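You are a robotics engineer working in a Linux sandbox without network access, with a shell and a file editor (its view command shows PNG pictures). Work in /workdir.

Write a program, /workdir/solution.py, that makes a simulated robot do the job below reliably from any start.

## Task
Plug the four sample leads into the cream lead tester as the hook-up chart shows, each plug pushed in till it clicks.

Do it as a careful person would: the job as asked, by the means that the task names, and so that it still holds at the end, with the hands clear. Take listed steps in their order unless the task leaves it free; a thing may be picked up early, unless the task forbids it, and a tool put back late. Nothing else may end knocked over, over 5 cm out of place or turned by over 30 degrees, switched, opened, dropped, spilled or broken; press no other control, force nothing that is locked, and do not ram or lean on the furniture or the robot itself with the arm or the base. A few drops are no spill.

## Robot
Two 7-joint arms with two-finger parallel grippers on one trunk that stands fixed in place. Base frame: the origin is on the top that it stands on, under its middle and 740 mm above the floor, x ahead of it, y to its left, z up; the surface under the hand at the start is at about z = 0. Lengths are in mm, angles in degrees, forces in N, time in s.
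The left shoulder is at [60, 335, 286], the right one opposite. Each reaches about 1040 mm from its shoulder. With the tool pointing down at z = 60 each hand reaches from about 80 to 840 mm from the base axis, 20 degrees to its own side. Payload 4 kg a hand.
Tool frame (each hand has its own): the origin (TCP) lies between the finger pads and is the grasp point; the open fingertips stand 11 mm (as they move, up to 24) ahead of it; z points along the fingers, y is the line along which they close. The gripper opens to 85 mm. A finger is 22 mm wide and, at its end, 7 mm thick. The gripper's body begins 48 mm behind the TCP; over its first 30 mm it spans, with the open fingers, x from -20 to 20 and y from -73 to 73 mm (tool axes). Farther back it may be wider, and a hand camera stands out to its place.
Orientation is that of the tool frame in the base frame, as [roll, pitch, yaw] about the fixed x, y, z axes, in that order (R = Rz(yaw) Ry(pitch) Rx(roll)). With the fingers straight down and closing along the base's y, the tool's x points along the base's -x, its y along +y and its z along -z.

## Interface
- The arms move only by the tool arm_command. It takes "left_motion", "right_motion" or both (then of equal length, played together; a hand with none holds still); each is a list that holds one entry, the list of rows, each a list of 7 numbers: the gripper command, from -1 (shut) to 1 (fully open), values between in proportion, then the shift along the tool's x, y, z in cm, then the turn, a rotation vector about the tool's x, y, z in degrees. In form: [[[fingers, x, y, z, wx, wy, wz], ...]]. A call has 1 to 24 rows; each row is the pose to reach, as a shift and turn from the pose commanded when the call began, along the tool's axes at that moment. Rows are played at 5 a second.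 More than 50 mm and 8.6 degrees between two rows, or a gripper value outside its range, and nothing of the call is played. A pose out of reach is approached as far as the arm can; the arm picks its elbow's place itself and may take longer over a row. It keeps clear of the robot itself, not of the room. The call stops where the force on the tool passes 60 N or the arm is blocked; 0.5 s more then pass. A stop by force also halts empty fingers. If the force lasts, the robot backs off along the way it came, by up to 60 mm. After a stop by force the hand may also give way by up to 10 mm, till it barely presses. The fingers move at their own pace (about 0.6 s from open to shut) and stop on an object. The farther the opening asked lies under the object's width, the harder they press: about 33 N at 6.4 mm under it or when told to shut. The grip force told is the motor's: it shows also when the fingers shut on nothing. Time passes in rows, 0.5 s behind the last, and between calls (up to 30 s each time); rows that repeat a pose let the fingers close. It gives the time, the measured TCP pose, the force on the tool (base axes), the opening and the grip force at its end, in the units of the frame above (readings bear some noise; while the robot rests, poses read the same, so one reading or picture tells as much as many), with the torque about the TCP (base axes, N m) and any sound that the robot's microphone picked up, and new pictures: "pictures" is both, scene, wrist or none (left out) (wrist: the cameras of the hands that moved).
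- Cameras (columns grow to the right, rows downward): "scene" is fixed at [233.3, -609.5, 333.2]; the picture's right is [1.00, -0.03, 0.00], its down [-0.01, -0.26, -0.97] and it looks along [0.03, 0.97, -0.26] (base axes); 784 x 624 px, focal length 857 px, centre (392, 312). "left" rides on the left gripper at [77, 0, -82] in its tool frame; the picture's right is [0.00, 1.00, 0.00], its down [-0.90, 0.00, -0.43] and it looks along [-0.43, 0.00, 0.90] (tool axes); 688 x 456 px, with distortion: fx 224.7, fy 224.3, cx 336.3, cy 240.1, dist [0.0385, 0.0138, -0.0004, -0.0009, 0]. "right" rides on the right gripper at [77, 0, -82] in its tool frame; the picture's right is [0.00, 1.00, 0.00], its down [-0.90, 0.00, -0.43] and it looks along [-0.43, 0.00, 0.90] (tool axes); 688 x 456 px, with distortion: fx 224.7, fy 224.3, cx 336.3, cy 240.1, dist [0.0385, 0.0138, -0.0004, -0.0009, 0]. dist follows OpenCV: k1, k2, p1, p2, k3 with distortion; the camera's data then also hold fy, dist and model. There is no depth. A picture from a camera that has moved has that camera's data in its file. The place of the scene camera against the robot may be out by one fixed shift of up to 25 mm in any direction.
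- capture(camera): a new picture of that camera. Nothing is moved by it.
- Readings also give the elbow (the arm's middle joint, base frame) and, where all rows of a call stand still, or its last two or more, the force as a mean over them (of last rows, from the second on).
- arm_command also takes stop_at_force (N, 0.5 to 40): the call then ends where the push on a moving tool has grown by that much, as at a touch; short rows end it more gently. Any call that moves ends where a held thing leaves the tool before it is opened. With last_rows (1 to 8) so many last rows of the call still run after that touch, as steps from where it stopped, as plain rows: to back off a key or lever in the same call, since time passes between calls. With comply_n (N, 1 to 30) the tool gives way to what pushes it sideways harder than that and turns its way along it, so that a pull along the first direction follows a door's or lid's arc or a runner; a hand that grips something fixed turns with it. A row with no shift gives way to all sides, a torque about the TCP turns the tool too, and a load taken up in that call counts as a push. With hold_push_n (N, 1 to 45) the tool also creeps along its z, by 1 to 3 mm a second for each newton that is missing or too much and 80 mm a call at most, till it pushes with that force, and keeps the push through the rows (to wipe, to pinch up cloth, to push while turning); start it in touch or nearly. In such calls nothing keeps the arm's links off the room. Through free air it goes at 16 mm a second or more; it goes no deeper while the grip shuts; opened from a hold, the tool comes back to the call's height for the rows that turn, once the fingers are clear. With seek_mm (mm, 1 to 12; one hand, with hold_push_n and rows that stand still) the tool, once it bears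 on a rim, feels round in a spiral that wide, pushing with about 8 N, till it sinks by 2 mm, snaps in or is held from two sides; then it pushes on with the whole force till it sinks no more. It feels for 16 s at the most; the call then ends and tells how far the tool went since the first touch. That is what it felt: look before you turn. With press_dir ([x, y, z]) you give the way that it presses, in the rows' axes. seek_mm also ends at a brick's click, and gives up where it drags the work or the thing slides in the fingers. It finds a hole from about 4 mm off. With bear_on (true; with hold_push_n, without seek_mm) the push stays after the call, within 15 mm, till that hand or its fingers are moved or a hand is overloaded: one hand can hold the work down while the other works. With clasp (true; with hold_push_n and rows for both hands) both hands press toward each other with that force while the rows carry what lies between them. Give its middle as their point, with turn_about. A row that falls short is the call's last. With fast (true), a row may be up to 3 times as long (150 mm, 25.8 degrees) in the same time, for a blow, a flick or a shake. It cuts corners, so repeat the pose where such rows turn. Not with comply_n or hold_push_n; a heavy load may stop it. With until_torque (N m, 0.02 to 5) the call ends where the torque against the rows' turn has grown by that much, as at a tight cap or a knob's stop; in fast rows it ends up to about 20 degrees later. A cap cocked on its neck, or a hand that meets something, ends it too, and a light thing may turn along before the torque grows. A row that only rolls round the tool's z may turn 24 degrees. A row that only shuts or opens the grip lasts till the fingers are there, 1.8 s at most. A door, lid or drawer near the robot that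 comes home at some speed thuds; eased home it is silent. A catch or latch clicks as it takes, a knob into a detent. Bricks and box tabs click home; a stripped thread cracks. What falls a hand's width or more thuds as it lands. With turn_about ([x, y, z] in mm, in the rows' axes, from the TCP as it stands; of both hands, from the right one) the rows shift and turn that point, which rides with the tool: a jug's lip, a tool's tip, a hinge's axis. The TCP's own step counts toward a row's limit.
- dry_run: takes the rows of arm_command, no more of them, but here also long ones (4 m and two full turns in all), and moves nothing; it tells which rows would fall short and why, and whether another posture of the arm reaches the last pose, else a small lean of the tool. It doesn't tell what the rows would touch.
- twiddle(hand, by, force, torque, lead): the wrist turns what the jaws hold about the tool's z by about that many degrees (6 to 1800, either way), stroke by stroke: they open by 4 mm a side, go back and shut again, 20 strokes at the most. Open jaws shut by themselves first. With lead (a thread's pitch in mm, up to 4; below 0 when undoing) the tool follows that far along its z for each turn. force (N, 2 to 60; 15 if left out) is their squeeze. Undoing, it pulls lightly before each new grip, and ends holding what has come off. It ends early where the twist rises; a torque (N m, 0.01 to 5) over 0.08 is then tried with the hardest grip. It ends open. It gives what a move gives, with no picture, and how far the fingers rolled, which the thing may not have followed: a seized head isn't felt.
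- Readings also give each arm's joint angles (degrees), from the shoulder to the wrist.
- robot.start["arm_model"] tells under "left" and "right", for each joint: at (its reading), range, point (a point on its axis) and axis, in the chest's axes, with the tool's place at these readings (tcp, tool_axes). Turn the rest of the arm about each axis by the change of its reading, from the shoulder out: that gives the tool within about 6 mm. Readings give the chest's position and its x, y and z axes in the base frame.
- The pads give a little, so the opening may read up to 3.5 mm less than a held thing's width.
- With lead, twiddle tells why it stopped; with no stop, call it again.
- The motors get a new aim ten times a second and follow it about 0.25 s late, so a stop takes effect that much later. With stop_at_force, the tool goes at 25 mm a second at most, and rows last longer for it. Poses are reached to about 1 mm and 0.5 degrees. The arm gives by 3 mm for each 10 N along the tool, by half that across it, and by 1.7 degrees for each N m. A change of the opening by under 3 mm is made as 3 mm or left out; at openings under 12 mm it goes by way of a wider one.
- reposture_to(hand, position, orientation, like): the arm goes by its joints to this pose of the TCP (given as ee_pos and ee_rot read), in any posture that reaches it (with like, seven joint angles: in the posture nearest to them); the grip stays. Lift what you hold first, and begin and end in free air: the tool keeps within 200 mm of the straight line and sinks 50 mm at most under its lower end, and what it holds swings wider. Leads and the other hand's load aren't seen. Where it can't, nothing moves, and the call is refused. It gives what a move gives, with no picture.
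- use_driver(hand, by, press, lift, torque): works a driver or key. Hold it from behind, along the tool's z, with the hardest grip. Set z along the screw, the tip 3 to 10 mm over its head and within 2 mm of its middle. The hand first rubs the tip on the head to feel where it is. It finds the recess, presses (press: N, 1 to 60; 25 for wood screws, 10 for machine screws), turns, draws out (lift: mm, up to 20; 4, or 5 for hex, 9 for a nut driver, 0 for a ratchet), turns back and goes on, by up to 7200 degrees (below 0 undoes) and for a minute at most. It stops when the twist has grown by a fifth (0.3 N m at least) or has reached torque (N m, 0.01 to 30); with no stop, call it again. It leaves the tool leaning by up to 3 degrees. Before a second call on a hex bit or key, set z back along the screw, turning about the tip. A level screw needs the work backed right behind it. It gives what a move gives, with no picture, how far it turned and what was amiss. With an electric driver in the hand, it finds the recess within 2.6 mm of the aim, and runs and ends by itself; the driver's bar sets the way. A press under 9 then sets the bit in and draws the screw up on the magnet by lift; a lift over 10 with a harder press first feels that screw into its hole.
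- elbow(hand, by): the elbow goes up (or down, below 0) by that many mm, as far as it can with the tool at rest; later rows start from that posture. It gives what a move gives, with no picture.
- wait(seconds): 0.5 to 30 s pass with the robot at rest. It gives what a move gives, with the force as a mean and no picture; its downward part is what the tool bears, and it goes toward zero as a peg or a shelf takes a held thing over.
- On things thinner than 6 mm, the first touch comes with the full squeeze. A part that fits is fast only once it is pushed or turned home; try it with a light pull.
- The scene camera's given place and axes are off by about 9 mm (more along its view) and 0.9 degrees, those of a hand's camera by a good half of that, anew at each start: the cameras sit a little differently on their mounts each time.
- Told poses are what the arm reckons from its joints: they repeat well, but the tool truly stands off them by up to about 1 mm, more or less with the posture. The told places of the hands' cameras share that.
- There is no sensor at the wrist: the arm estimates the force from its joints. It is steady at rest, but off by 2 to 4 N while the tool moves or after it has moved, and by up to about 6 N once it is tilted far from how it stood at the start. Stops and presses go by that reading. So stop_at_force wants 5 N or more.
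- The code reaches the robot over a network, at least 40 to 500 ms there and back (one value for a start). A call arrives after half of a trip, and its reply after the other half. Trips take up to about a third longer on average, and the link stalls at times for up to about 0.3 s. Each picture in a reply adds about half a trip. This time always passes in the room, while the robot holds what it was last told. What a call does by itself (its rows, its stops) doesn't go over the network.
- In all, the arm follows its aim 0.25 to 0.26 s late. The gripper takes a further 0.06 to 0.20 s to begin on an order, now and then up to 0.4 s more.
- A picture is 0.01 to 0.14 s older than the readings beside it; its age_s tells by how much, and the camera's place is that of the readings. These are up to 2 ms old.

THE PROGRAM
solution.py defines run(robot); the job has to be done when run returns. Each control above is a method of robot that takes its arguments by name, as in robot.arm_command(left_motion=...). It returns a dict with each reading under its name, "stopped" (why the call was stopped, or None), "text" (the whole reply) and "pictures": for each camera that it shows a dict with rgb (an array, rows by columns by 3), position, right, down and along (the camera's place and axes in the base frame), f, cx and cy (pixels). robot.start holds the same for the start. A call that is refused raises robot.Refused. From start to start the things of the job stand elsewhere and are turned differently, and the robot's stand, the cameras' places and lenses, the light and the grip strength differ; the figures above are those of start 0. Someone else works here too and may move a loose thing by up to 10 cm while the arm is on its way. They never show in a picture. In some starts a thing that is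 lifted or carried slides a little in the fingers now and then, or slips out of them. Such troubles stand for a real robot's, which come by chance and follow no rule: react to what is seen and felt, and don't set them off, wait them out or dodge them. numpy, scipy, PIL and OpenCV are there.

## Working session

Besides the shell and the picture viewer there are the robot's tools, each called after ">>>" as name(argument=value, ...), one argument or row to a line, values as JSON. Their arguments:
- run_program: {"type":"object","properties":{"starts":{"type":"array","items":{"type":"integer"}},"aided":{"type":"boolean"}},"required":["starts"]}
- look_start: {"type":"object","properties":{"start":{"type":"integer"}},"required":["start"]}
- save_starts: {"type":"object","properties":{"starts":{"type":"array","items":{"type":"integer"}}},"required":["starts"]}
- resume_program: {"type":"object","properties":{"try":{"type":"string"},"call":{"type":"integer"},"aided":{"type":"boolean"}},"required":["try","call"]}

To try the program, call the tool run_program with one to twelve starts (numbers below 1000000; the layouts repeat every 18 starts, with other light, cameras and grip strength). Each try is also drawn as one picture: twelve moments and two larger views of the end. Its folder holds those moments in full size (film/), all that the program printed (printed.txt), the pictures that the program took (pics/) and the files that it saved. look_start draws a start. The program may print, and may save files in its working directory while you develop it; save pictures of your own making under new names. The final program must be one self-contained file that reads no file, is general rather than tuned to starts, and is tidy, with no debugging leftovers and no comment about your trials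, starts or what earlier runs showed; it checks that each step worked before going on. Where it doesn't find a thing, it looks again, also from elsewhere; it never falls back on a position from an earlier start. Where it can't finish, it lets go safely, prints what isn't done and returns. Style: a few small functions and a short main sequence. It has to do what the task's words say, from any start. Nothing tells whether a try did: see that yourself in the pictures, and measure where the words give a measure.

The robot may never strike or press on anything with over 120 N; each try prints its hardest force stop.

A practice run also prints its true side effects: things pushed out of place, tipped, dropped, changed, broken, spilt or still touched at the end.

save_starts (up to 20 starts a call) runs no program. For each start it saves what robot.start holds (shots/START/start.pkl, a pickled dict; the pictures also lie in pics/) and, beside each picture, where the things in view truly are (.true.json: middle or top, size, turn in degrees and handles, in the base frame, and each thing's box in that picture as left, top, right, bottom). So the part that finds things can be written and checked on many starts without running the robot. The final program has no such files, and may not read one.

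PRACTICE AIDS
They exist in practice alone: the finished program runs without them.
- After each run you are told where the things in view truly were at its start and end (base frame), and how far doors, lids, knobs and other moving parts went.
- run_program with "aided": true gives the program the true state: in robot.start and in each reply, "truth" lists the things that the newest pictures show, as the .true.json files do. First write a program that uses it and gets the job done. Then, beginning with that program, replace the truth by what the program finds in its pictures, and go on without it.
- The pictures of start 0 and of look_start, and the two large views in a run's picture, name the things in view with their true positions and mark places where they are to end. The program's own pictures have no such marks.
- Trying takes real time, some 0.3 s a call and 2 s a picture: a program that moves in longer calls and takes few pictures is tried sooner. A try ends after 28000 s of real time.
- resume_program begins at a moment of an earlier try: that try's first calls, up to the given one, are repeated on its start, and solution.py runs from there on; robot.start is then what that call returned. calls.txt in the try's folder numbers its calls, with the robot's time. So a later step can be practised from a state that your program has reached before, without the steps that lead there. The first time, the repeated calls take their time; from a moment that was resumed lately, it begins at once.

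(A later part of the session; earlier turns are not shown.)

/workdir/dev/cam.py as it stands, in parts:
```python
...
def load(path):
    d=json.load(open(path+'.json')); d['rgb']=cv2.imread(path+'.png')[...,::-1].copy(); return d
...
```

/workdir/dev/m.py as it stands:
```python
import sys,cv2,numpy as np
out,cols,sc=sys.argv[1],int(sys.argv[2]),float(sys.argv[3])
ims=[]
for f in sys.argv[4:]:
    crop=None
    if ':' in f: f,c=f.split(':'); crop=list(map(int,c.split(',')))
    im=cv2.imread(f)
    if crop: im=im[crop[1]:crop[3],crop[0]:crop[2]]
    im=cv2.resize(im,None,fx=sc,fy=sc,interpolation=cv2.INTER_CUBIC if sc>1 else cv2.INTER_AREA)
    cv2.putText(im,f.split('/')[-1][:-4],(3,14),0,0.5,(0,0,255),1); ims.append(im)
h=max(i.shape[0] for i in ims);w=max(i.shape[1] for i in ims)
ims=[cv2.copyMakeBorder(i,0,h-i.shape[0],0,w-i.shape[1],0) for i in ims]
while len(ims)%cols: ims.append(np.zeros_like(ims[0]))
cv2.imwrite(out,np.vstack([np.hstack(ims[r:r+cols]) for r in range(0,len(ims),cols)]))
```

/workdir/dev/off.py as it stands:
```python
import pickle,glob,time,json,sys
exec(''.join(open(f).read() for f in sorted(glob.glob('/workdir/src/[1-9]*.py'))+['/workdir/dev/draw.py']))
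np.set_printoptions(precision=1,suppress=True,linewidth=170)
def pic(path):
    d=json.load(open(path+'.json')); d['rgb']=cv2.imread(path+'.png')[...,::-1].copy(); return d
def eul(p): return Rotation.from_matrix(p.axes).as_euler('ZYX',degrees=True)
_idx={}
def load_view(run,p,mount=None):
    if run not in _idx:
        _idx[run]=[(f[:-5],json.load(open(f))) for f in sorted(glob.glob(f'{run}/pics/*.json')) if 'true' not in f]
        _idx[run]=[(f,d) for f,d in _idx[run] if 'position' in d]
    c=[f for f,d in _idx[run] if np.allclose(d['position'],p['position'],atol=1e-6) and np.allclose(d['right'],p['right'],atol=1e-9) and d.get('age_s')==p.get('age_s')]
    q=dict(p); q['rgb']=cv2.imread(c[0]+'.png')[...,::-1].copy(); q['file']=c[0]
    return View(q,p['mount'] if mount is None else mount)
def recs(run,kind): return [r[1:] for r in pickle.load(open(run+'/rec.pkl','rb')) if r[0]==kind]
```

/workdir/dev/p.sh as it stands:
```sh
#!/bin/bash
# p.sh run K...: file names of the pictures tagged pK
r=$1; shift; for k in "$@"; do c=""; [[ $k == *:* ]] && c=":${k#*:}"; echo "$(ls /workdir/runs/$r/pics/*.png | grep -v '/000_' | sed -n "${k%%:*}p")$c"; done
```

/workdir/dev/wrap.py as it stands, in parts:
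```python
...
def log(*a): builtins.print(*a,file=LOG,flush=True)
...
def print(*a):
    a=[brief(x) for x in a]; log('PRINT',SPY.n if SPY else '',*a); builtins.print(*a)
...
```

View /workdir/v/a.png

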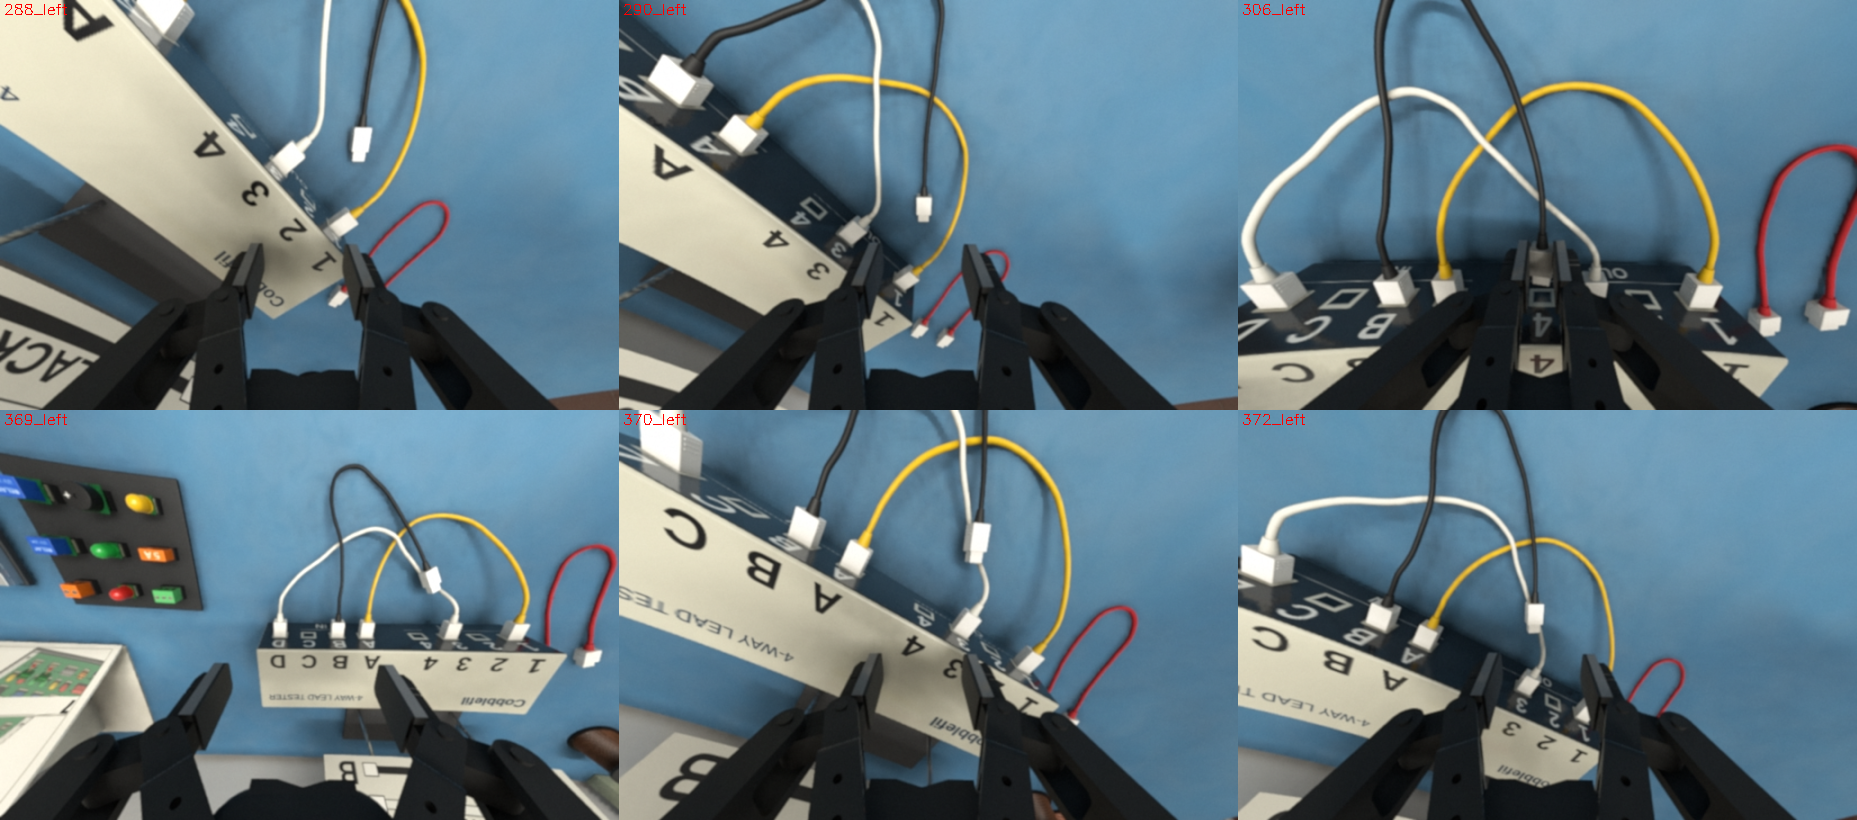

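```bash
cd /workdir && cut -c1-200 runs/015_start37/log.txt | grep -v "out of reach" | sed 's/ helper.*//' | head -120
```

```text
calib 12 left [442.2 -23.6   0. ] -0.9 [ 4.2 -0.7 11.   0.7 -0.3  0.1] [[443.0, -24.0, 40.0]]
calib 22 right [443.  -24.5   0. ] -0.8 [-1.   2.5 -9.4 -0.3  0.1  0.2] [[443.0, -24.0, 40.0]]
chart 23 r2C y1A b4B w3D
SURVEY 23 p17 76s [398.3 -23.8] -0.8   r(-85,160,39) b(-52,54,-11) w(-41,-158,7) y(-52,-69,8) b(-56,21,-10) r(-56,127,38) y(-58,-25,9) w(-34,-202,6)
 move yellow [-57.6 -25.2] -> 1
  inspect p18 yellow 0.98 z6.0 [ 5.9 -0.  -0. ] TRUE yel [ 1.5 -0.5 -0. ] yaw 6 tilt 90 [0.0, 12.0]
  grasp 0 l SQ  cost 0 [-5.  -0.  19.7] [ 5.9  0.  -0. ] 27 entry [0. 0.]
  in hand p21 [  5.1  -0.  -19.5] 14.8 aim [-0.6  0.5] ERR [ 0.7  0.9 -0.1] tilt 90 [39.0, 51.0]
  push True 53 0.5/1 2.2/6 3.4/10 4.5/16 9.0/17 | yz [-0.1  0.2] F [-1.1  4. ]
SURVEY 60 p23 167s [397.5 -22.7] -0.9 1  y(-67,-26,-53) r(-85,161,40) w(-41,-158,8) b(-53,54,-11) w(-33,-202,7) b(-56,21,-10) r(-56,127,40)
 move yellow [-66.5 -26.4] -> A
  inspect p24 yellow 0.96 z6.0 [-52.2   0.   -0. ] TRUE yel [-0.2  0.  -0. ] yaw -52 tilt 88 [0.0, 13.0]
  grasp 1 r SQ  cost 0 [-5.  -0.  19.7] [-52.2  -0.   -0. ] 27 entry [0. 0.]
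  in hand p27 [  5.3  -0.  -20.3] 14.8 aim [ 0.9 -0.9] ERR [-0.6  0.4  0.7] tilt 89 [39.0, 52.0]
  push True 90 1.0/0 2.8/6 4.2/10 6.9/12 9.1/16 | yz [0.6 0.2] F [-0.2  3.7]
SURVEY 97 p29 255s [398.3 -24. ] -0.8 1A  r(-85,161,40) b(-52,54,-11) b(-56,21,-9) w(-41,-158,7) w(-33,-202,6) r(-56,127,40|88)
 move black [-56.1  21.1] -> B
  inspect p30 black 0.96 z6.0 [-8. -0.  0.] TRUE bla [-0.2  0.6 -0. ] yaw -8 tilt 90 [0.0, 12.0]
  grasp 2 r SQ  cost 6 [-5.  -2.  19.7] [-8.  0.  0.] 27 entry [0. 0.]
  in hand p33 [  5.    0.  -19.9] 14.8 aim [-0.1 -0.3] ERR [-0.3  0.5 -0.3] tilt 90 [39.0, 51.0]
  push True 125 0.1/2 2.1/8 3.6/14 4.4/19 8.9/19 | yz [0.9 0.1] F [0.9 1.7]
SURVEY 132 p35 337s [398.2 -23.9] -0.8 1AB  r(-85,161,40) w(-40,-158,7) w(-33,-201,6) b(-18,49,-28) r(-57,126,47|88)
 move black [-17.6  48.8] -> 4
  inspect p36 black 0.91 z6.0 [-27.7  -0.    0. ] TRUE bla [-0.4  1.  -0. ] yaw -28 tilt 90 [0.0, 12.0]
  grasp 3 r TUG  cost 76 [-32.   -0.6  19.1] [-23.7   0.    0. ] 20.0 entry [0. 0.]
  held 143 [ 32.   -2.  -19.7] False 3.0
  set down 147 [-93.7  64.2] (0,)
SURVEY 147 p40 368s [398.1 -23.9] -0.8 1AB  r(-85,161,40) w(-41,-158,7) w(-33,-201,6) r(-58,125,44|87) b(-17,80,7|84)
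 move black [-17.4  80.2] -> 4
  inspect p41 black 0.86 z6.0 [ 9.1 -0.  -0. ] TRUE bla [-0.4  0.3 -0. ] yaw 9 tilt 90 [0.0, 12.0]
  grasp 4 r TUG  cost 70 [-24.   -0.   19.1] [9.1 0.  0. ] 20.0 entry [0. 0.]
  held 158 [ 23.8   0.4 -19.2] False 7.6
  set down 162 [-88.4  65.5] (0,)
SURVEY 162 p45 400s [398.  -23.8] -0.8 1AB  r(-84,161,40) w(-41,-158,7) w(-34,-201,6) b(-17,99,16|89) r(-57,126,47|88)
 move black [-17.   98.6] -> 4
  inspect p46 black 0.88 z6.0 [17.6 -0.  -0. ] TRUE bla [ 0.2  0.2 -0. ] yaw 17 tilt 90 [0.0, 12.0]
  grasp 5 r TUG  cost 70 [-24.   -0.   19.1] [17.6  0.   0. ] 20.0 entry [0. 0.]
  held 173 [ 23.6   0.4 -18.7] False 7.6
  set down 177 [-87.3  62.1] (0,)
SURVEY 177 p50 432s [398.1 -23.7] -0.8 1AB  r(-85,161,41) w(-41,-158,7) w(-33,-201,6) r(-57,126,46|89) b(-18,96,14|85)
 move black [-17.7  95.6] -> 4
  inspect p51 black 0.88 z6.0 [15.9  0.   0. ] TRUE bla [-1.  1.  0.] yaw 15 tilt 90 [0.0, 12.0]
  grasp 6 r TUG  cost 82 [-40.    0.   19.1] [15.9  0.   0. ] 20.0 entry [0. 0.]
  held 188 [ 39.6  -0.  -19.3] False 3.0
  set down 192 [-102.9   58.6] (0,)
SURVEY 192 p55 464s [398.2 -24.3] -0.8 1AB  r(-85,161,40) w(-41,-158,7) w(-34,-201,6) b(-17,119,30) r(-57,127,43|89)
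 move black [-17.3 119.3] -> 4
  inspect p56 black 0.88 z6.0 [32.3 -0.  -0. ] TRUE bla [-0.4  0.5 -0. ] yaw 32 tilt 90 [0.0, 12.0]
  grasp 7 r TUG  cost 100 [-64.    1.1  19.1] [32.3  0.   0. ] 20.0 entry [14. -0.]
  held 203 [ 63.8  -1.3 -19.1] False 3.0
      # 204 arm_ ['row 10 (right hand): touch']
  set down 207 [-134.9   85.9] (0,)
SURVEY 207 p66 517s [380.8 -24.6] 3.3 1AB  r(-55,167,40) w(-30,-199,10) w(-35,-154,10) b(-11,163,53) r(-40,145,53)
 move black [-10.5 163.1] -> 4
  inspect p67 yellow 0.63 z6.0 [53.2  0.  -0. ] TRUE bla [ 0.2 -0.   1. ] yaw 53 tilt 87 [0.0, 14.0]
PRINT 221 the black plug is not where it was seen
SURVEY 223 p71 540s [380.  -23.7] 3.3 1AB  r(-56,166,40) w(-34,-155,7) w(-30,-199,7) r(-40,145,54|89) b(-11,163,54|85)
 move black [-11.1 163.2] -> 4
  inspect p72 yellow 0.63 z6.0 [53.  0. -0.] TRUE bla [-0.1 -0.2  1. ] yaw 53 tilt 87 [0.0, 14.0]
PRINT 228 the black plug is not where it was seen
SURVEY 230 p76 556s [379.8 -23.9] 3.3 1AB  r(-55,167,39) w(-35,-155,7) w(-31,-199,7) r(-40,145,53) b(-11,163,53|83)
 move red [-39.8 144.9] -> C
  inspect p77 red 0.79 z6.0 [55.3 -0.  -0. ] TRUE red [-0.8  1.4 -0. ] yaw 53 tilt 90 [0.0, 12.0]
  grasp 8 r TUG  cost 100 [-55.9   2.8  19.1] [51.3  0.   0. ] 20.0 entry [ -0. -12.]
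  held 244 [ 56.1   1.2 -18.9] False 4.6
      # 245 arm_ ['row 3 (right hand): the held thing left the tool']
  set down 248 [-96.7 101. ] (0,)
SURVEY 248 p85 614s [380.8 -24.8] 3.3 1AB  w(-35,-154,11) w(-31,-199,10) r(-65,165,42) b(-29,143,46) r(-62,146,54|70)
 move red [-61.7 146.3] -> C
  inspect p86 red 0.59 z6.0 [55.  0. -0.] TRUE red [ 0.1  0.5 -0. ] yaw 54 tilt 90 [0.0, 12.0]
  grasp 9 r TUG  cost 75 [-24.   -0.   19.1] [55.  0.  0.] 20.0 entry [ 0. 48.]
  held 263 [ 24.3  -0.4 -19.2] False 7.2
  set down 267 [-130.4  131.2] (0,)
SURVEY 267 p94 664s [380.7 -24.7] 3.4 1AB  w(-34,-155,7) w(-30,-199,6) b(-33,138,48|88) r(-123,167,43|73) r(-115,150,56|71) w(88,-422,180|66)
 move red [-114.8  149.8] -> C
  inspect p95 red 0.69 z6.0 [55.8  0.   0. ] TRUE red [ 0.1  0.1 -0. ] yaw 55 tilt 90 [0.0, 12.0]
  grasp 10 r SQ crowded cost 57 [-5.  -6.8 22.6] [55.8 -0.  12. ] 27 entry [ -0. -12.]
PRINT 283 the fingers shut to 0.0 mm on the red plug
SURVEY 285 p103 711s [380.8 -24.5] 3.4 1AB  w(-35,-155,7) w(-30,-199,10) b(-33,137,48|89) r(-127,170,45|80) r(-117,153,57|76) w(88,-422,179|66)
 move red [-117.2  152.9] -> C
  inspect p104 red 0.74 z6.0 [56.9  0.   0. ] TRUE red [-0.3  0.1 -0. ] yaw 57 tilt 90 [0.0, 12.0]
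  grasp 11 r TUG  cost 76 [-32.    0.   19.1] [56.9  0.   0. ] 20.0 entry [0. 0.]
  held 300 [ 32.4  -0.  -19.4] False 3.0
  set down 304 [-104.3  124. ] (0,)
SURVEY 304 p108 741s [380.8 -24.6] 3.4 1AB  r(-125,174,52) w(-35,-155,7) r(-86,148,49) w(-31,-199,6) b(-35,135,49|89)
 move red [-85.5 147.8] -> 2
  inspect p109 red 0.98 z6.0 [49.2  0.   0. ] TRUE red [ 1.1 -0.2  1. ] yaw 49 tilt 87 [0.0, 14.0]
  grasp 12 l SQ  cost 0 [-5.   0.  19.7] [49.2 -0.   0. ] 27 entry [0. 0.]
  in hand p112 [  5.1  -0.  -19.6] 14.8 aim [-0.7  0.6] ERR [-0.3  0.8  0.6] tilt 87 [39.0, 53.0]
  push True 335 1.3/0 3.5/4 5.3/9 7.6/12 9.5/16 | yz [-0.5  0.2] F [0.4 3.6]
SURVEY 342 p116 839s [380.  -23.6] 3.3 12AB  r(-90,204,60) w(-34,-155,7) w(-30,-198,7) b(-33,136,46)
 move red [-89.8 203.7] -> C
  inspect p117 red 0.96 z6.0 [58. -0. -0.] TRUE red [ 0.1  0.3 -0. ] yaw 58 tilt 90 [0.0, 12.0]
  grasp 13 r SQ  cost 0 [-5.  -0.  19.7] [58.  0. -0.] 27 entry [0. 0.]
  in hand p120 [  5.    0.  -19.4] 14.8 aim [ 0.5 -1. ] ERR [ 0.4  0.4 -0.3] tilt 90 [39.0, 51.0]
  push True 375 0.7/1 2.8/6 4.6/13 8.6/12 | yz [ 0.5 -0.1] F [1.6 3.7]
SURVEY 382 p125 949s [380.8 -24.4] 3.4 12ABC  w(-35,-155,7) w(-30,-199,11) b(-34,136,48)
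 move white [ -34.8 -154.9] -> 3
  inspect p126 white 0.98 z6.0 [ 8.8 -0.   0. ] TRUE whi [ 0.7 -0.6 -0. ] yaw 9 tilt 90 [0.0, 12.0]
  grasp 14 l SQ  cost 36 [-5.  -4.8 22.6] [ 8.8  0.  12. ] 27 entry [0. 0.]
  in hand p129 [  5.1   0.  -23.5] 15.6 aim [-0.7  0.7] ERR [ 0.8  0.2 -0.2] tilt 90 [38.0, 53.0]
  push False 416 0.6/-0 1.1/6 1.5/12 1.7/19 | yz [0.2 0.5] F [-0.6  6.1]
  push False 422 0.4/3 0.5/10 0.7/16 | yz [0.6 0.3] F [0.1 4. ]
  push False 429 0.1/1 0.3/7 0.6/14 1.2/20 | yz [0.8 0. ] F [0.4 3.7]
  push False 435 0.5/3 0.7/11 0.9/17 | yz [0.8 0. ] F [1.  5.8]
  push False 441 0.7/1 0.9/8 0.9/15 | yz [0.5 0.2] F [0.8 4.1]
  push True 452 0.6/0 2.4/6 2.5/12 2.7/20 2.9/26 7.2/27 10.8/27 16.3/24 | yz [2.3 0.3] F [1.6 1.7]
SURVEY 459 p134 1104s [382.7 -22.1] 2.3 123ABC  w(-84,-92,-57) b(-39,134,48)
 move white [-84.2 -92.1] -> D
  inspect p135 white 0.96 z6.0 [-57.3  -0.    0. ] TRUE whi [-0.1  0.  -0. ] yaw -57 tilt 90 [0.0, 12.0]
  grasp 15 r SQ  cost 6 [-5.  -2.  19.7] [-57.3   0.    0. ] 27 entry [0. 0.]
  in hand p138 [  5.2   0.  -19.8] 14.8 aim [ 0.7 -0.9] ERR [0.3 0.5 0.1] tilt 90 [39.0, 51.0]
  push True 492 1.3/-0 3.0/5 4.9/10 6.9/13 9.9/16 | yz [0.5 0.2] F [3.8 2.1]
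SURVEY 499 p143 1203s [383.7 -23.1] 2.4 123ABCD  b(-39,134,48) w(92,-422,-179|71) w(-93,6,-129|56)
 move black [-39.1 134. ] -> 4
  inspect p144 black 0.89 z6.0 [44.8 -0.  -0. ] TRUE bla [-0.7  0.9  0. ] yaw 45 tilt 90 [0.0, 12.0]
  grasp 16 r TUG  cost 82 [-40.    0.6  19.1] [44.8  0.   0. ] 20.0 entry [-0. 48.]
  held 513 [ 39.4   0.5 -18. ] False 3.0
  set down 517 [-143.7  113. ] (0,)
SURVEY 517 p148 1236s [384.  -23.1] 2.4 123ABCD  b(-97,141,50)
```

```bash
cd /workdir && python3 dev/m.py v/a.png 3 0.9 $(dev/p.sh 015_start37 28 34 39 44 54 65)
```

```text
(no output)
```

View /workdir/v/a.png

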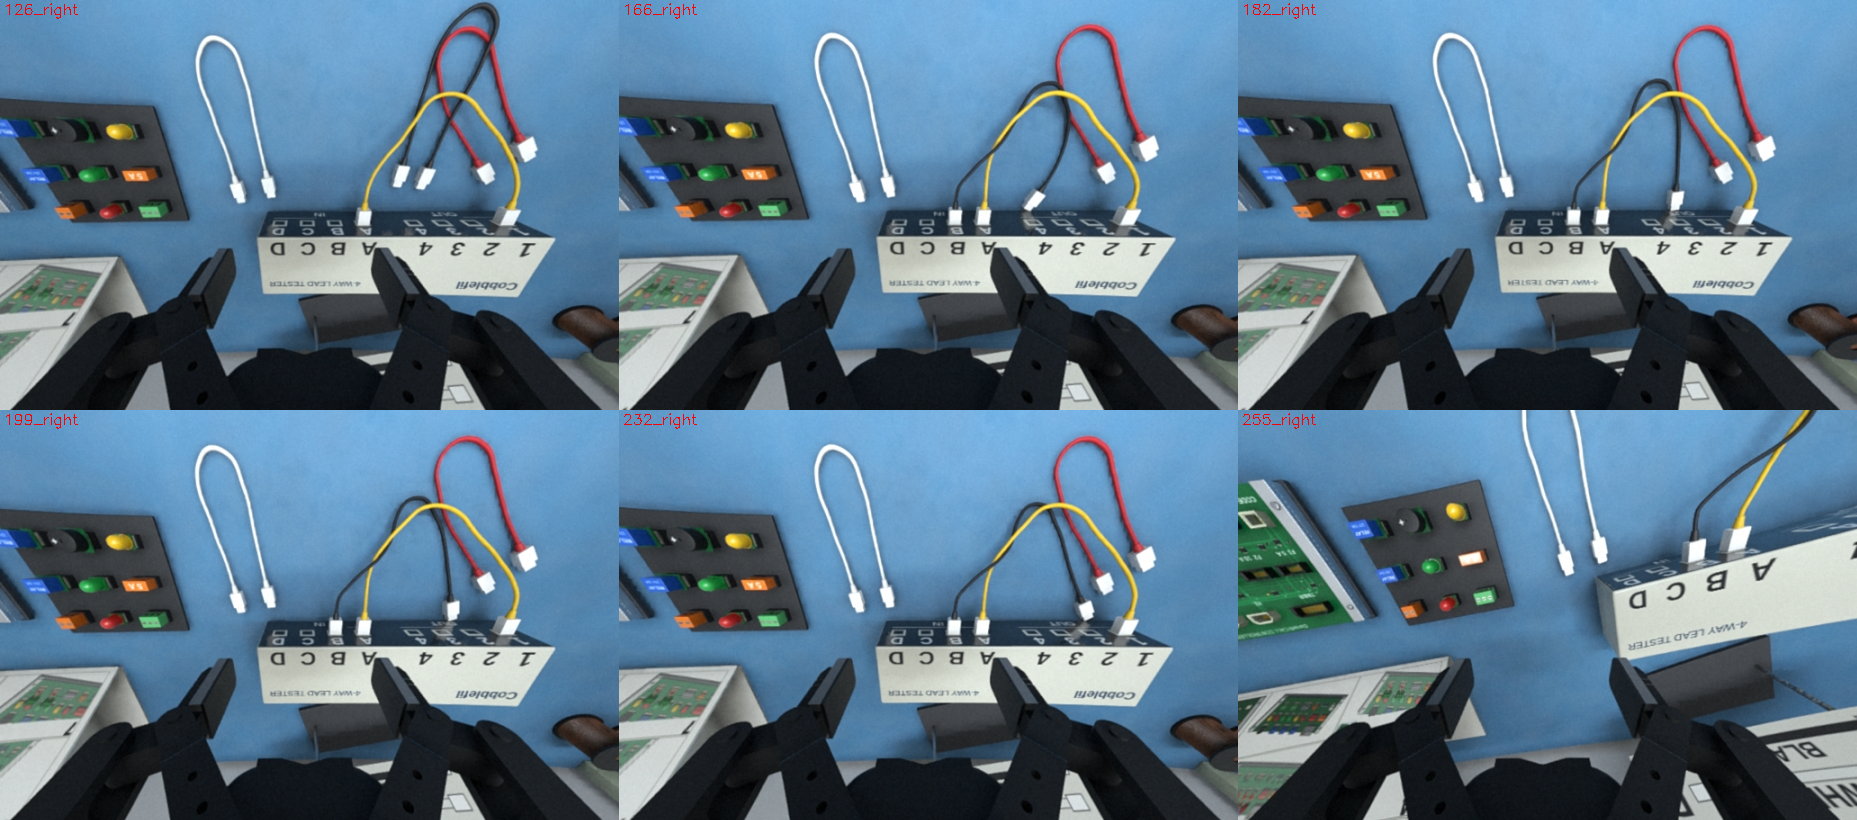

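```bash
cd /workdir && cut -c1-210 runs/015_start23/log.txt | sed 's/ helper.*//' | tail -22; for s in 24 26 27; do echo == $s; grep -v "out of reach" runs/015_start$s/log.txt | grep -B4 -A1 "False\|PRINT.*plug\|  # " | sed 's/ helper.*//' | cut -c1-190; done
```

```text
 move red [-121.3   73. ] -> C
  inspect p36 red 0.95 z6.0 [29.5 -0.   0. ] TRUE red [ 0.6  0.9 -0. ] yaw 29 tilt 90 [0.0, 12.0]
  grasp 3 r SQ  cost 0 [-5.   0.  19.7] [29.5  0.   0. ] 27 entry [  0. -12.]
  in hand p39 [  4.9  -0.  -20. ] 14.8 aim [ 0.4 -0.3] ERR [ 0.4  0.2 -0.3] tilt 90 [39.0, 51.0]
  push True 154 0.3/1 2.9/6 4.6/10 8.9/11 | yz [0.8 0.1] F [-0.1  3.1]
SURVEY 161 p41 434s [405.3 121.3] -2.3 4BC  y(-96,75,40) r(-139,92,73) w(-40,-174,21) w(-23,-215,21) y(-82,-93,-28|88)
 move red [-138.9   92.5] -> 2
  inspect p42 red 0.94 z6.0 [73.3 -0.  -0. ] TRUE red [ 0.4  0.7 -0. ] yaw 73 tilt 90 [0.0, 12.0]
  grasp 4 r SQ  cost 0 [-5.  -0.  19.7] [73.3  0.  -0. ] 27 entry [0. 0.]
  in hand p45 [  4.7   0.  -20.5] 14.8 aim [ 0.1 -0.7] ERR [ 0.6 -0.3 -0.3] tilt 94 [39.0, 53.0]
  push True 189 0.2/2 1.4/5 2.3/10 3.7/14 4.5/18 8.6/18 | yz [ 0.9 -0.2] F [-2.7  1.3]
SURVEY 196 p47 518s [405.2 121.2] -2.3 24BC  w(-40,-174,20) w(-23,-215,21) y(-86,-102,-32) y(-77,43,36)
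 move yellow [ -86.3 -102.1] -> A
  inspect p48 yellow 0.92 z7.0 [-33.8   0.   78.7] TRUE yel [0.6 0.1 2. ] yaw -34 tilt 90 [0.0, 18.0]
  grasp 5 r SQ  cost 0 [-5.  21.9 -0. ] [-33.8  -0.  -11.3] 27 entry [  0. -12.]
  held 207 [  4.5  -0.  -22.7] False 12.4
      # 211 arm_ ['right hand out of reach, approached as far as the arm can: row 1 (row 1: joint 6 at its end (1 is at the shoulder); short by 29.0 mm and 0.0 degrees)']
PRINT 211 the right hand did not get to its place (out of reach)
      # 213 arm_ ['right hand out of reach, approached as far as the arm can: row 1 (row 1: joint 6 at its end (1 is at the shoulder); short by 4.0 mm and 1.0 degrees)']
PRINT 213 the right hand did not get to its place (out of reach)
      # 215 arm_ ['right hand out of reach, approached as far as the arm can: row 1 (row 1: joint 6 at its end (1 is at the shoulder); short by 7.0 mm and 1.0 degrees)']
PRINT 215 Not done: no plug is home in socket 1, 3, A, D.
== 24
SURVEY 130 p35 346s [375.2  19.1] 2.0 1AB  w(-83,-138,-13) r(-49,210,-15) w(-73,-96,-13) r(-62,168,-15) b(-18,98,17|86)
 move black [-18.3  97.7] -> 4
  inspect p36 black 0.89 z6.0 [16.4 -0.  -0. ] TRUE bla [ 1.  -0.8 -0. ] yaw 17 tilt 90 [0.0, 12.0]
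  grasp 3 r TUG  cost 76 [-32.   -0.6  19.1] [20.4  0.   0. ] 20.0 entry [0. 0.]
  held 141 [ 31.8  -0.9 -19.5] False 3.3
  set down 145 [-95.4  90.8] (0,)
--
  push True 220 0.0/4 1.2/8 2.6/14 4.1/21 7.9/19 | yz [-0.   0.1] F [-0.7  5.9]
SURVEY 227 p60 602s [374.8  19.3] 2.0 13ABD  r(-50,209,-14) r(-62,168,-14) b(-16,146,54|82)
 move black [-16.1 146.1] -> 4
  inspect p61 black 0.49 z6.0 [53. -0. -0.] TRUE bla [-0.4 -0.6 -0. ] yaw 53 tilt 90 [0.0, 12.0]
PRINT 232 the black plug is not where it was seen
SURVEY 234 p69 642s [375.1  19.1] 2.0 13ABD  r(-49,210,-15) r(-62,168,-15) b(-15,148,56|78) w(-116,-3,61|56)
 move black [-15.4 147.9] -> 4
  inspect p70 black 0.51 z6.0 [53.  0. -0.] TRUE bla [-0.4 -0.7 -0. ] yaw 53 tilt 90 [0.0, 12.0]
  grasp 6 r TUG  cost 120 [-71.8   4.5  19.1] [17.  0.  0.] 20.0 entry [0. 0.]
  held 249 [ 59.4  40.  -19.5] False 2.7
      # 250 arm_ ['row 11 (right hand): touch']
  set down 253 [-129.4   92.9] (0,)
--
 move black [-108.7  102.3] -> 4
  inspect p75 black 0.88 z6.0 [56.  0.  0.] TRUE bla [ 0.5 -0.2  1. ] yaw 56 tilt 86 [-1.0, 14.0]
  grasp 7 r SQ  cost 25 [-5.  -2.  19.7] [56. -0.  0.] 27 entry [  0. -24.]
  in hand p78 [  5.8   0.  -18.7] 14.7 aim [ 0.1 -0. ] ERR [ 2.5 -0.   0.7] tilt 84 [36.0, 52.0]
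  push False 278 -1.8/5 -1.6/11 -1.8/17 | yz [ 0.3 -1.5] F [-1.6  3.5]
  push False 284 -0.5/3 0.6/9 1.5/14 | yz [-0.6 -1. ] F [-2.7  4.5]
  push True 291 -1.1/6 0.1/9 2.5/13 6.1/15 | yz [-0.1  1.6] F [-5.1  8.5]
--
  grasp 9 r SQ  cost 0 [-5.  -0.  19.7] [33. -0.  0.] 27 entry [0. 0.]
  in hand p90 [  5.3   0.  -20. ] 14.7 aim [-0.6  0.2] ERR [ 0.5 -0.5  0.5] tilt 90 [39.0, 52.0]
  push True 365 0.9/1 3.2/5 6.3/8 8.5/12 | yz [-0.2  0.1] F [ 0.5 -0.6]
SURVEY 372 p92 975s [375.1  19.3] 2.0 1234ABCD  
PRINT 378 All four leads are plugged in.
== 26
SURVEY 92 p29 262s [403.8 -48.9] 1.2 4B  w(-100,-167,24) w(-83,-207,25) r(-102,151,35) r(-78,114,34) y(-61,-47,-10) y(-79,-88,-32)
 move yellow [-60.8 -46.6] -> 1
  inspect p30 yellow 0.94 z8.7 [-10.   11.2  91. ] TRUE yel [0.1 0.1 0.1] yaw -100 tilt 80 [-2.0, 20.0]
  grasp 2 l SQ  cost 0 [-5.  19.7  0. ] [-10.  -11.2   1. ] 27 entry [ 0. 12.]
  held 103 [  4.6  -0.  -20. ] False 12.0
      # 105 arm_ ['row 11 (left hand): touch']
PRINT 105 the left hand did not get to its place (row 11 (left hand): touch)
--
  grasp 8 r SQ  cost 0 [-5.  -0.  19.7] [-53.2   0.    0. ] 27 entry [0. 0.]
  in hand p68 [  5.3  -0.  -19.6] 14.8 aim [-1.1  0.1] ERR [0.6 0.4 0.4] tilt 90 [40.0, 52.0]
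  push True 319 0.3/1 2.0/6 3.0/12 4.4/18 5.0/23 9.2/23 | yz [-0.5  0. ] F [-0.5  1.9]
SURVEY 326 p70 860s [404.8 -48.5] 0.6 1234ABCD  
PRINT 332 All four leads are plugged in.
== 27
 move red [-128.4  111.1] -> C
  inspect p46 red 0.97 z6.0 [ 3.3 -0.  -0. ] TRUE red [ 0.8 -1.5 -0. ] yaw 4 tilt 90 [0.0, 12.0]
  grasp 4 r SQ  cost 42 [-5.  -6.8 22.6] [ 3.3  0.  12. ] 27 entry [-12.  -0.]
  in hand p49 [  3.3   0.  -23.9] 16.0 aim [ 0.6 -0.3] ERR [ 0.7 -1.6  0.6] tilt 90 [37.0, 52.0]
  push False 196 -0.5/3 -0.1/11 0.5/19 | yz [ 0.4 -0.1] F [2.  4.6]
  push True 206 -1.0/3 -0.8/11 2.3/13 2.3/20 6.0/22 10.4/23 15.2/21 | yz [-1.4 -1.4] F [-0.6 -2.3]
--
SURVEY 252 p57 721s [421. -40.] 0.5 124ABC  w(-14,-194,-15) w(-26,-237,-16)
 move white [ -14.  -194.5] -> D
  inspect p58 white 0.98 z6.0 [-14.7  -0.   -0. ] TRUE whi [ 0.7  1.1 -0. ] yaw -15 tilt 90 [0.0, 12.0]
  grasp 6 l TUG  cost 70 [-24.   -0.   19.1] [-14.7   0.    0. ] 20.0 entry [0. 0.]
  held 263 [ 23.8  -0.6 -19.6] False 7.7
  set down 267 [ -87.8 -183.2] (0,)
--
  grasp 8 l SQ  cost 0 [-5.   0.  19.7] [-29.7   0.   -0. ] 27 entry [0. 0.]
  in hand p72 [  4.5  -0.  -20.4] 14.7 aim [-0.5 -1.7] ERR [ 0.7 -0.2 -0.2] tilt 90 [40.0, 52.0]
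  push True 337 1.0/1 2.4/6 3.6/10 4.8/16 8.9/15 | yz [ 0.6 -0. ] F [-1.4  3.2]
SURVEY 344 p74 974s [421.2 -40. ] 0.5 1234ABCD  r(-90,-68,-50|57) w(-105,-14,-118|56)
PRINT 350 All four leads are plugged in.
```

```bash
cd /workdir && grep -v "out of reach" runs/015_start26/log.txt | sed 's/ helper.*//' | cut -c1-170 | sed -n '4,34p'; echo; grep -v "out of reach" runs/015_start23/log.txt | sed 's/ helper.*//' | cut -c1-170 | sed -n '4,26p'; python3 dev/m.py v/a.png 3 0.9 $(dev/p.sh 015_start26 16 22 28) $(dev/p.sh 015_start23 16 28 34)
```

```text
SURVEY 23 p17 84s [402.9 -49.2] 1.1   r(-102,151,35) w(-100,-167,24) r(-78,114,33) b(-101,56,27) y(-73,-76,-24) w(-83,-207,24) b(-84,5,24) y(-55,-35,-24)
 move black [-84.5   5.4] -> B
  inspect p18 black 0.97 z6.0 [23.2 -0.  -0. ] TRUE bla [0.4 0.  1. ] yaw 23 tilt 87 [0.0, 13.0]
  grasp 0 r SQ  cost 0 [-5.  -0.  19.7] [23.2  0.  -0. ] 27 entry [14. -0.]
  in hand p21 [  4.8   0.  -20. ] 14.8 aim [-0.   0.2] ERR [1.2 0.2 0.3] tilt 88 [39.0, 53.0]
  push True 49 0.8/3 3.2/6 4.8/10 8.4/11 | yz [-0.5  0.2] F [-0.1  3.4]
SURVEY 56 p23 168s [403.  -49.3] 1.1 B  w(-100,-166,24) r(-102,151,35) w(-83,-207,25) r(-78,114,33) y(-55,-36,-23) b(-99,62,51) y(-73,-76,-24)
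 move black [-99.3  61.6] -> 4
  inspect p24 black 0.98 z6.0 [51.1 -0.   0. ] TRUE bla [-0.3 -0.2 -0. ] yaw 51 tilt 90 [0.0, 12.0]
  grasp 1 l SQ  cost 0 [-5.   0.  19.7] [51.1  0.   0. ] 27 entry [0. 0.]
  in hand p27 [  5.   -0.  -19.7] 14.8 aim [0.5 0.1] ERR [-0.8  0.2  0.2] tilt 90 [39.0, 51.0]
  push True 85 1.1/2 3.2/5 4.9/8 9.9/12 | yz [-0.4  0.2] F [-1.7  3.8]
SURVEY 92 p29 262s [403.8 -48.9] 1.2 4B  w(-100,-167,24) w(-83,-207,25) r(-102,151,35) r(-78,114,34) y(-61,-47,-10) y(-79,-88,-32)
 move yellow [-60.8 -46.6] -> 1
  inspect p30 yellow 0.94 z8.7 [-10.   11.2  91. ] TRUE yel [0.1 0.1 0.1] yaw -100 tilt 80 [-2.0, 20.0]
  grasp 2 l SQ  cost 0 [-5.  19.7  0. ] [-10.  -11.2   1. ] 27 entry [ 0. 12.]
  held 103 [  4.6  -0.  -20. ] False 12.0
      # 105 arm_ ['row 11 (left hand): touch']
PRINT 105 the left hand did not get to its place (row 11 (left hand): touch)
SURVEY 107 p34 298s [403.7 -49. ] 1.2 4B  w(-100,-166,24) w(-83,-207,24) r(-77,114,34) y(-63,-24,-22) y(-79,-74,-26) r(-101,151,35)
 move yellow [-63.1 -24.3] -> 1
  inspect p35 yellow 0.99 z6.0 [-19.1   0.    0. ] TRUE yel [ 0.4 -0.6  1. ] yaw -19 tilt 87 [0.0, 13.0]
  grasp 3 l SQ  cost 0 [-5.   0.  19.7] [-19.1  -0.    0. ] 27 entry [0. 0.]
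  in hand p38 [  5.4  -0.  -18.9] 14.8 aim [ 0.4 -0.3] ERR [0.2 0.2 0.5] tilt 88 [38.0, 52.0]
  push True 135 0.0/3 1.9/7 3.4/14 4.4/18 8.7/20 | yz [0.  0.2] F [-2.8  1.6]
SURVEY 142 p40 390s [404.  -49.1] 1.2 14B  y(-86,-36,-62) w(-83,-207,24) w(-100,-167,24) r(-78,114,34) r(-102,151,35)
 move yellow [-86.3 -35.7] -> A
  inspect p41 yellow 0.96 z6.0 [-61.4  -0.    0. ] TRUE yel [-0.1 -0.3 -0. ] yaw -62 tilt 90 [0.0, 12.0]
  grasp 4 r SQ  cost 0 [-5.   0.  19.7] [-61.4   0.    0. ] 27 entry [-12.  -0.]
  in hand p44 [  5.1  -0.  -20. ] 14.8 aim [-1.4  0.1] ERR [ 1.3 -0.2 -0.3] tilt 90 [39.0, 51.0]
  push True 172 0.6/2 2.4/7 4.4/13 7.1/15 9.1/18 | yz [-0.4 -0.1] F [0.4 3.6]

SURVEY 23 p17 88s [405.3 121.2] -2.3   r(-121,73,30) y(-54,-73,5) b(-53,-20,31) r(-144,110,29) y(-46,-110,5) w(-40,-174,20) b(-72,17,28) w(-23,-215,22)
 move black [-52.7 -20.5] -> B
  inspect p18 black 0.94 z6.0 [28.9 -0.  -0. ] TRUE bla [ 0.1  0.4 -0. ] yaw 29 tilt 88 [0.0, 13.0]
  grasp 0 r SQ  cost 0 [-5.   0.  19.7] [28.9  0.  -0. ] 27 entry [0. 0.]
  in hand p21 [  5.2   0.  -19.2] 14.8 aim [-0.5 -0.3] ERR [ 0.4  0.7 -0.4] tilt 88 [39.0, 52.0]
  push True 50 0.5/2 2.2/6 4.0/11 6.5/13 8.7/18 | yz [0.6 0.4] F [-0.2  3.1]
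SURVEY 57 p23 169s [405.1 121.4] -2.3 B  r(-121,73,30) r(-145,110,29) y(-46,-109,5) b(-61,23,33) w(-40,-174,21) w(-23,-215,24) y(-51,-72,-1)
 move black [-60.7  22.8] -> 4
  inspect p24 black 0.93 z6.0 [33.8 -0.  -0. ] TRUE bla [-0.2  0.7 -0. ] yaw 33 tilt 90 [0.0, 12.0]
  grasp 1 r SQ  cost 0 [-5.  -0.  19.7] [33.8  0.  -0. ] 27 entry [0. 0.]
  in hand p27 [  5.3   0.  -20. ] 14.8 aim [-0.7 -0.8] ERR [ 0.2  0.3 -0.2] tilt 90 [39.0, 51.0]
  push True 84 0.3/-0 2.3/4 3.1/8 4.2/14 7.7/15 | yz [ 1.  -0.4] F [-2.3  4.4]
SURVEY 91 p29 249s [405.1 121.4] -2.3 4B  y(-47,-107,-13) r(-121,73,30) r(-144,110,30) w(-40,-174,20) w(-23,-215,21) y(-42,-64,-27|89)
 move yellow [-41.7 -64.2] -> 1
  inspect p30 yellow 0.84 z6.0 [-23.2  -0.    0. ] TRUE yel [ 0.8 -0.7  0. ] yaw -23 tilt 90 [0.0, 12.0]
  grasp 2 l SQ  cost 45 [-8.  -4.8 22.6] [-23.2   0.   12. ] 27 entry [-12.  24.]
  in hand p33 [  8.4   0.  -23.6] 16.0 aim [0. 0.] ERR [ 8.7  1.  -0.2] tilt 88 [38.0, 53.0]
  set down 122 [-73.4 140. ] ()
PRINT 122 the plug in the hand is not the yellow one
SURVEY 124 p35 337s [404.5 121. ] -2.5 4B  y(-85,-88,-61) r(-121,73,30) r(-145,111,29) y(-62,143,33) w(-40,-175,22) w(-23,-214,22)
 move red [-121.3   73. ] -> C
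  inspect p36 red 0.95 z6.0 [29.5 -0.   0. ] TRUE red [ 0.6  0.9 -0. ] yaw 29 tilt 90 [0.0, 12.0]
  grasp 3 r SQ  cost 0 [-5.   0.  19.7] [29.5  0.   0. ] 27 entry [  0. -12.]
```

View /workdir/v/a.png

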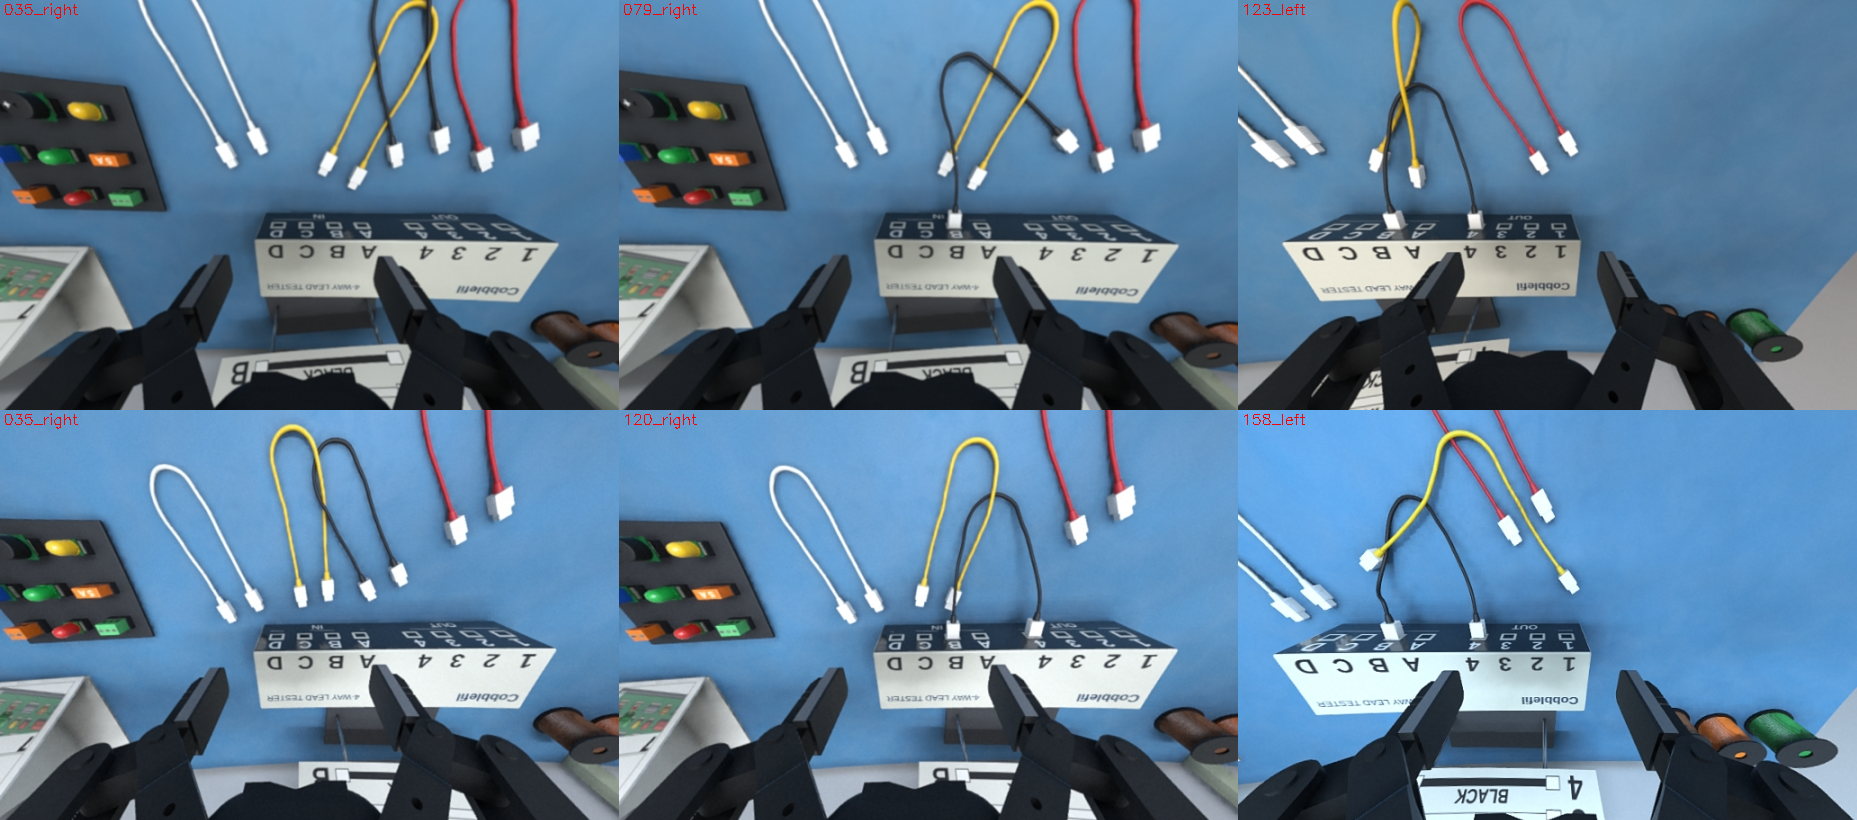

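```bash
cd /workdir && python3 - <<'E'
import glob,re,numpy as np
n=0
for f in sorted(glob.glob('runs/01[2-5]*/log.txt')):
    for l in open(f):
        m=re.search(r'in hand.*?\] ([\d.]+) .*ERR \[(.*?)\] tilt (\d+) \[(.*?)\]',l)
        if m:
            n+=1; e=np.array(m[2].split(),float); a,b=map(float,m[4].split(','))
            if abs(e).max()>1.5 or b-a>14.5: print(f[5:-8],m[1],e,m[3],b-a)
print(n)
E
grep -h "left the tool" runs/*/log.txt | cut -c1-120; python3 -c "
import pickle
s=pickle.load(open('/workdir/shots/0/start.pkl','rb'))
for j in s['arm_model']['right']['joints'] if 'joints' in s['arm_model']['right'] else s['arm_model']['right']: print(j)
" | cut -c1-140; cat dev/t8.py
```

```text
014_start20 15.1 [ 1.6  0.1 -1.3] 91 13.0
014_start20 14.8 [ 1.9 -0.2 -1.3] 91 12.0
015_start23 16.0 [ 8.7  1.  -0.2] 88 15.0
015_start24 14.7 [ 2.5 -0.   0.7] 84 16.0
015_start25 16.0 [ 0.5  1.4 -0.1] 90 15.0
015_start26 14.8 [-1.  -0.3  0.8] 85 15.0
015_start27 16.0 [ 0.7 -1.6  0.6] 90 15.0
015_start37 15.6 [ 0.8  0.2 -0.2] 90 15.0
70
      # 245 arm_ ['row 3 (right hand): the held thing left the tool']
at
range
point
axis
slides
tcp
tool_axes
exec(open('/workdir/dev/off.py').read())
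from types import SimpleNamespace as NS
ims=[]
for run in sys.argv[1:]:
  run,_,sel=run.partition(':')
  for i,(vs,pp,col,S) in enumerate(recs(run,'grasp')):
    if sel and str(i) not in sel.split(','): continue
    V=[load_view(run,p) for p in vs]; plug=Plug(Pose(*pp),col,1)
    if not isinstance(S,dict):
        T=Pose(*S); S=dict(tester=S,seated={},tried=[],others=[(( q.pose.at,q.pose.axes),q.colour) for q in distinct(loose_plugs(V[-1],T,{})) if np.linalg.norm(q.pose.at-plug.pose.at)>10])
    job=NS(tester=Pose(*S['tester']),seated=S['seated'],tried=S['tried'],others=[Plug(Pose(*p),c,1) for p,c in S['others']])
    t0=time.time(); C=NS(frame=flat_pose(*plug.pose.at[:2],plug.pose.yaw)); LH=clutter(V,plug,lead_course(V,plug),job.others)
    try: g=plan_grasp(job,V,plug)
    except Trouble as e: print(e); g=None
    st=np.arange(80,-80.1,-.5); im=V[-1].sample(V[-1].rgb,grid(C.frame.at+6*UP,C.frame.axes[:,1],C.frame.axes[:,0],st,st))[...,::-1].astype(np.uint8).copy()
    m=np.zeros_like(im)
    px=lambda P:np.int32(160-2*C.frame.into(P)[...,1::-1])
    for ch,P in zip((1,2),LH):
        for x,y in px(P): m[max(y-2,0):max(y+2,0),max(x-2,0):max(x+2,0),ch]=220
    for q in lead_course(V,plug): cv2.circle(im,tuple(map(int,px(q.at))),2,(0,255,0),-1)
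    if g:
      for p,op,c in ((g.way[0],g.opening,(255,255,0)),(g.place,NARROW,(255,0,255))):
        for s in(-1,1):
            P=px(upright(p).out([[x,s*y,-TIP] for x,y in((-11,op/2),(11,op/2),(11,op/2+7),(-11,op/2+7))]))
            for t in(im,m): cv2.polylines(t,[P],True,c,1)
      print(i,col,'SQ' if g.square else 'TUG',g.crowded,round(g.cost),g.place[3:],round(time.time()-t0,1),end='; ')
    cv2.putText(im,f'{run[-8:]} {i}',(3,14),0,0.5,(0,0,255),1)
    ims.append(np.vstack([im,m]))
n=min(5,len(ims))
while len(ims)%n: ims.append(ims[0]*0)
cv2.imwrite('v/a.png',np.vstack([np.hstack(ims[r:r+n]) for r in range(0,len(ims),n)]))
```

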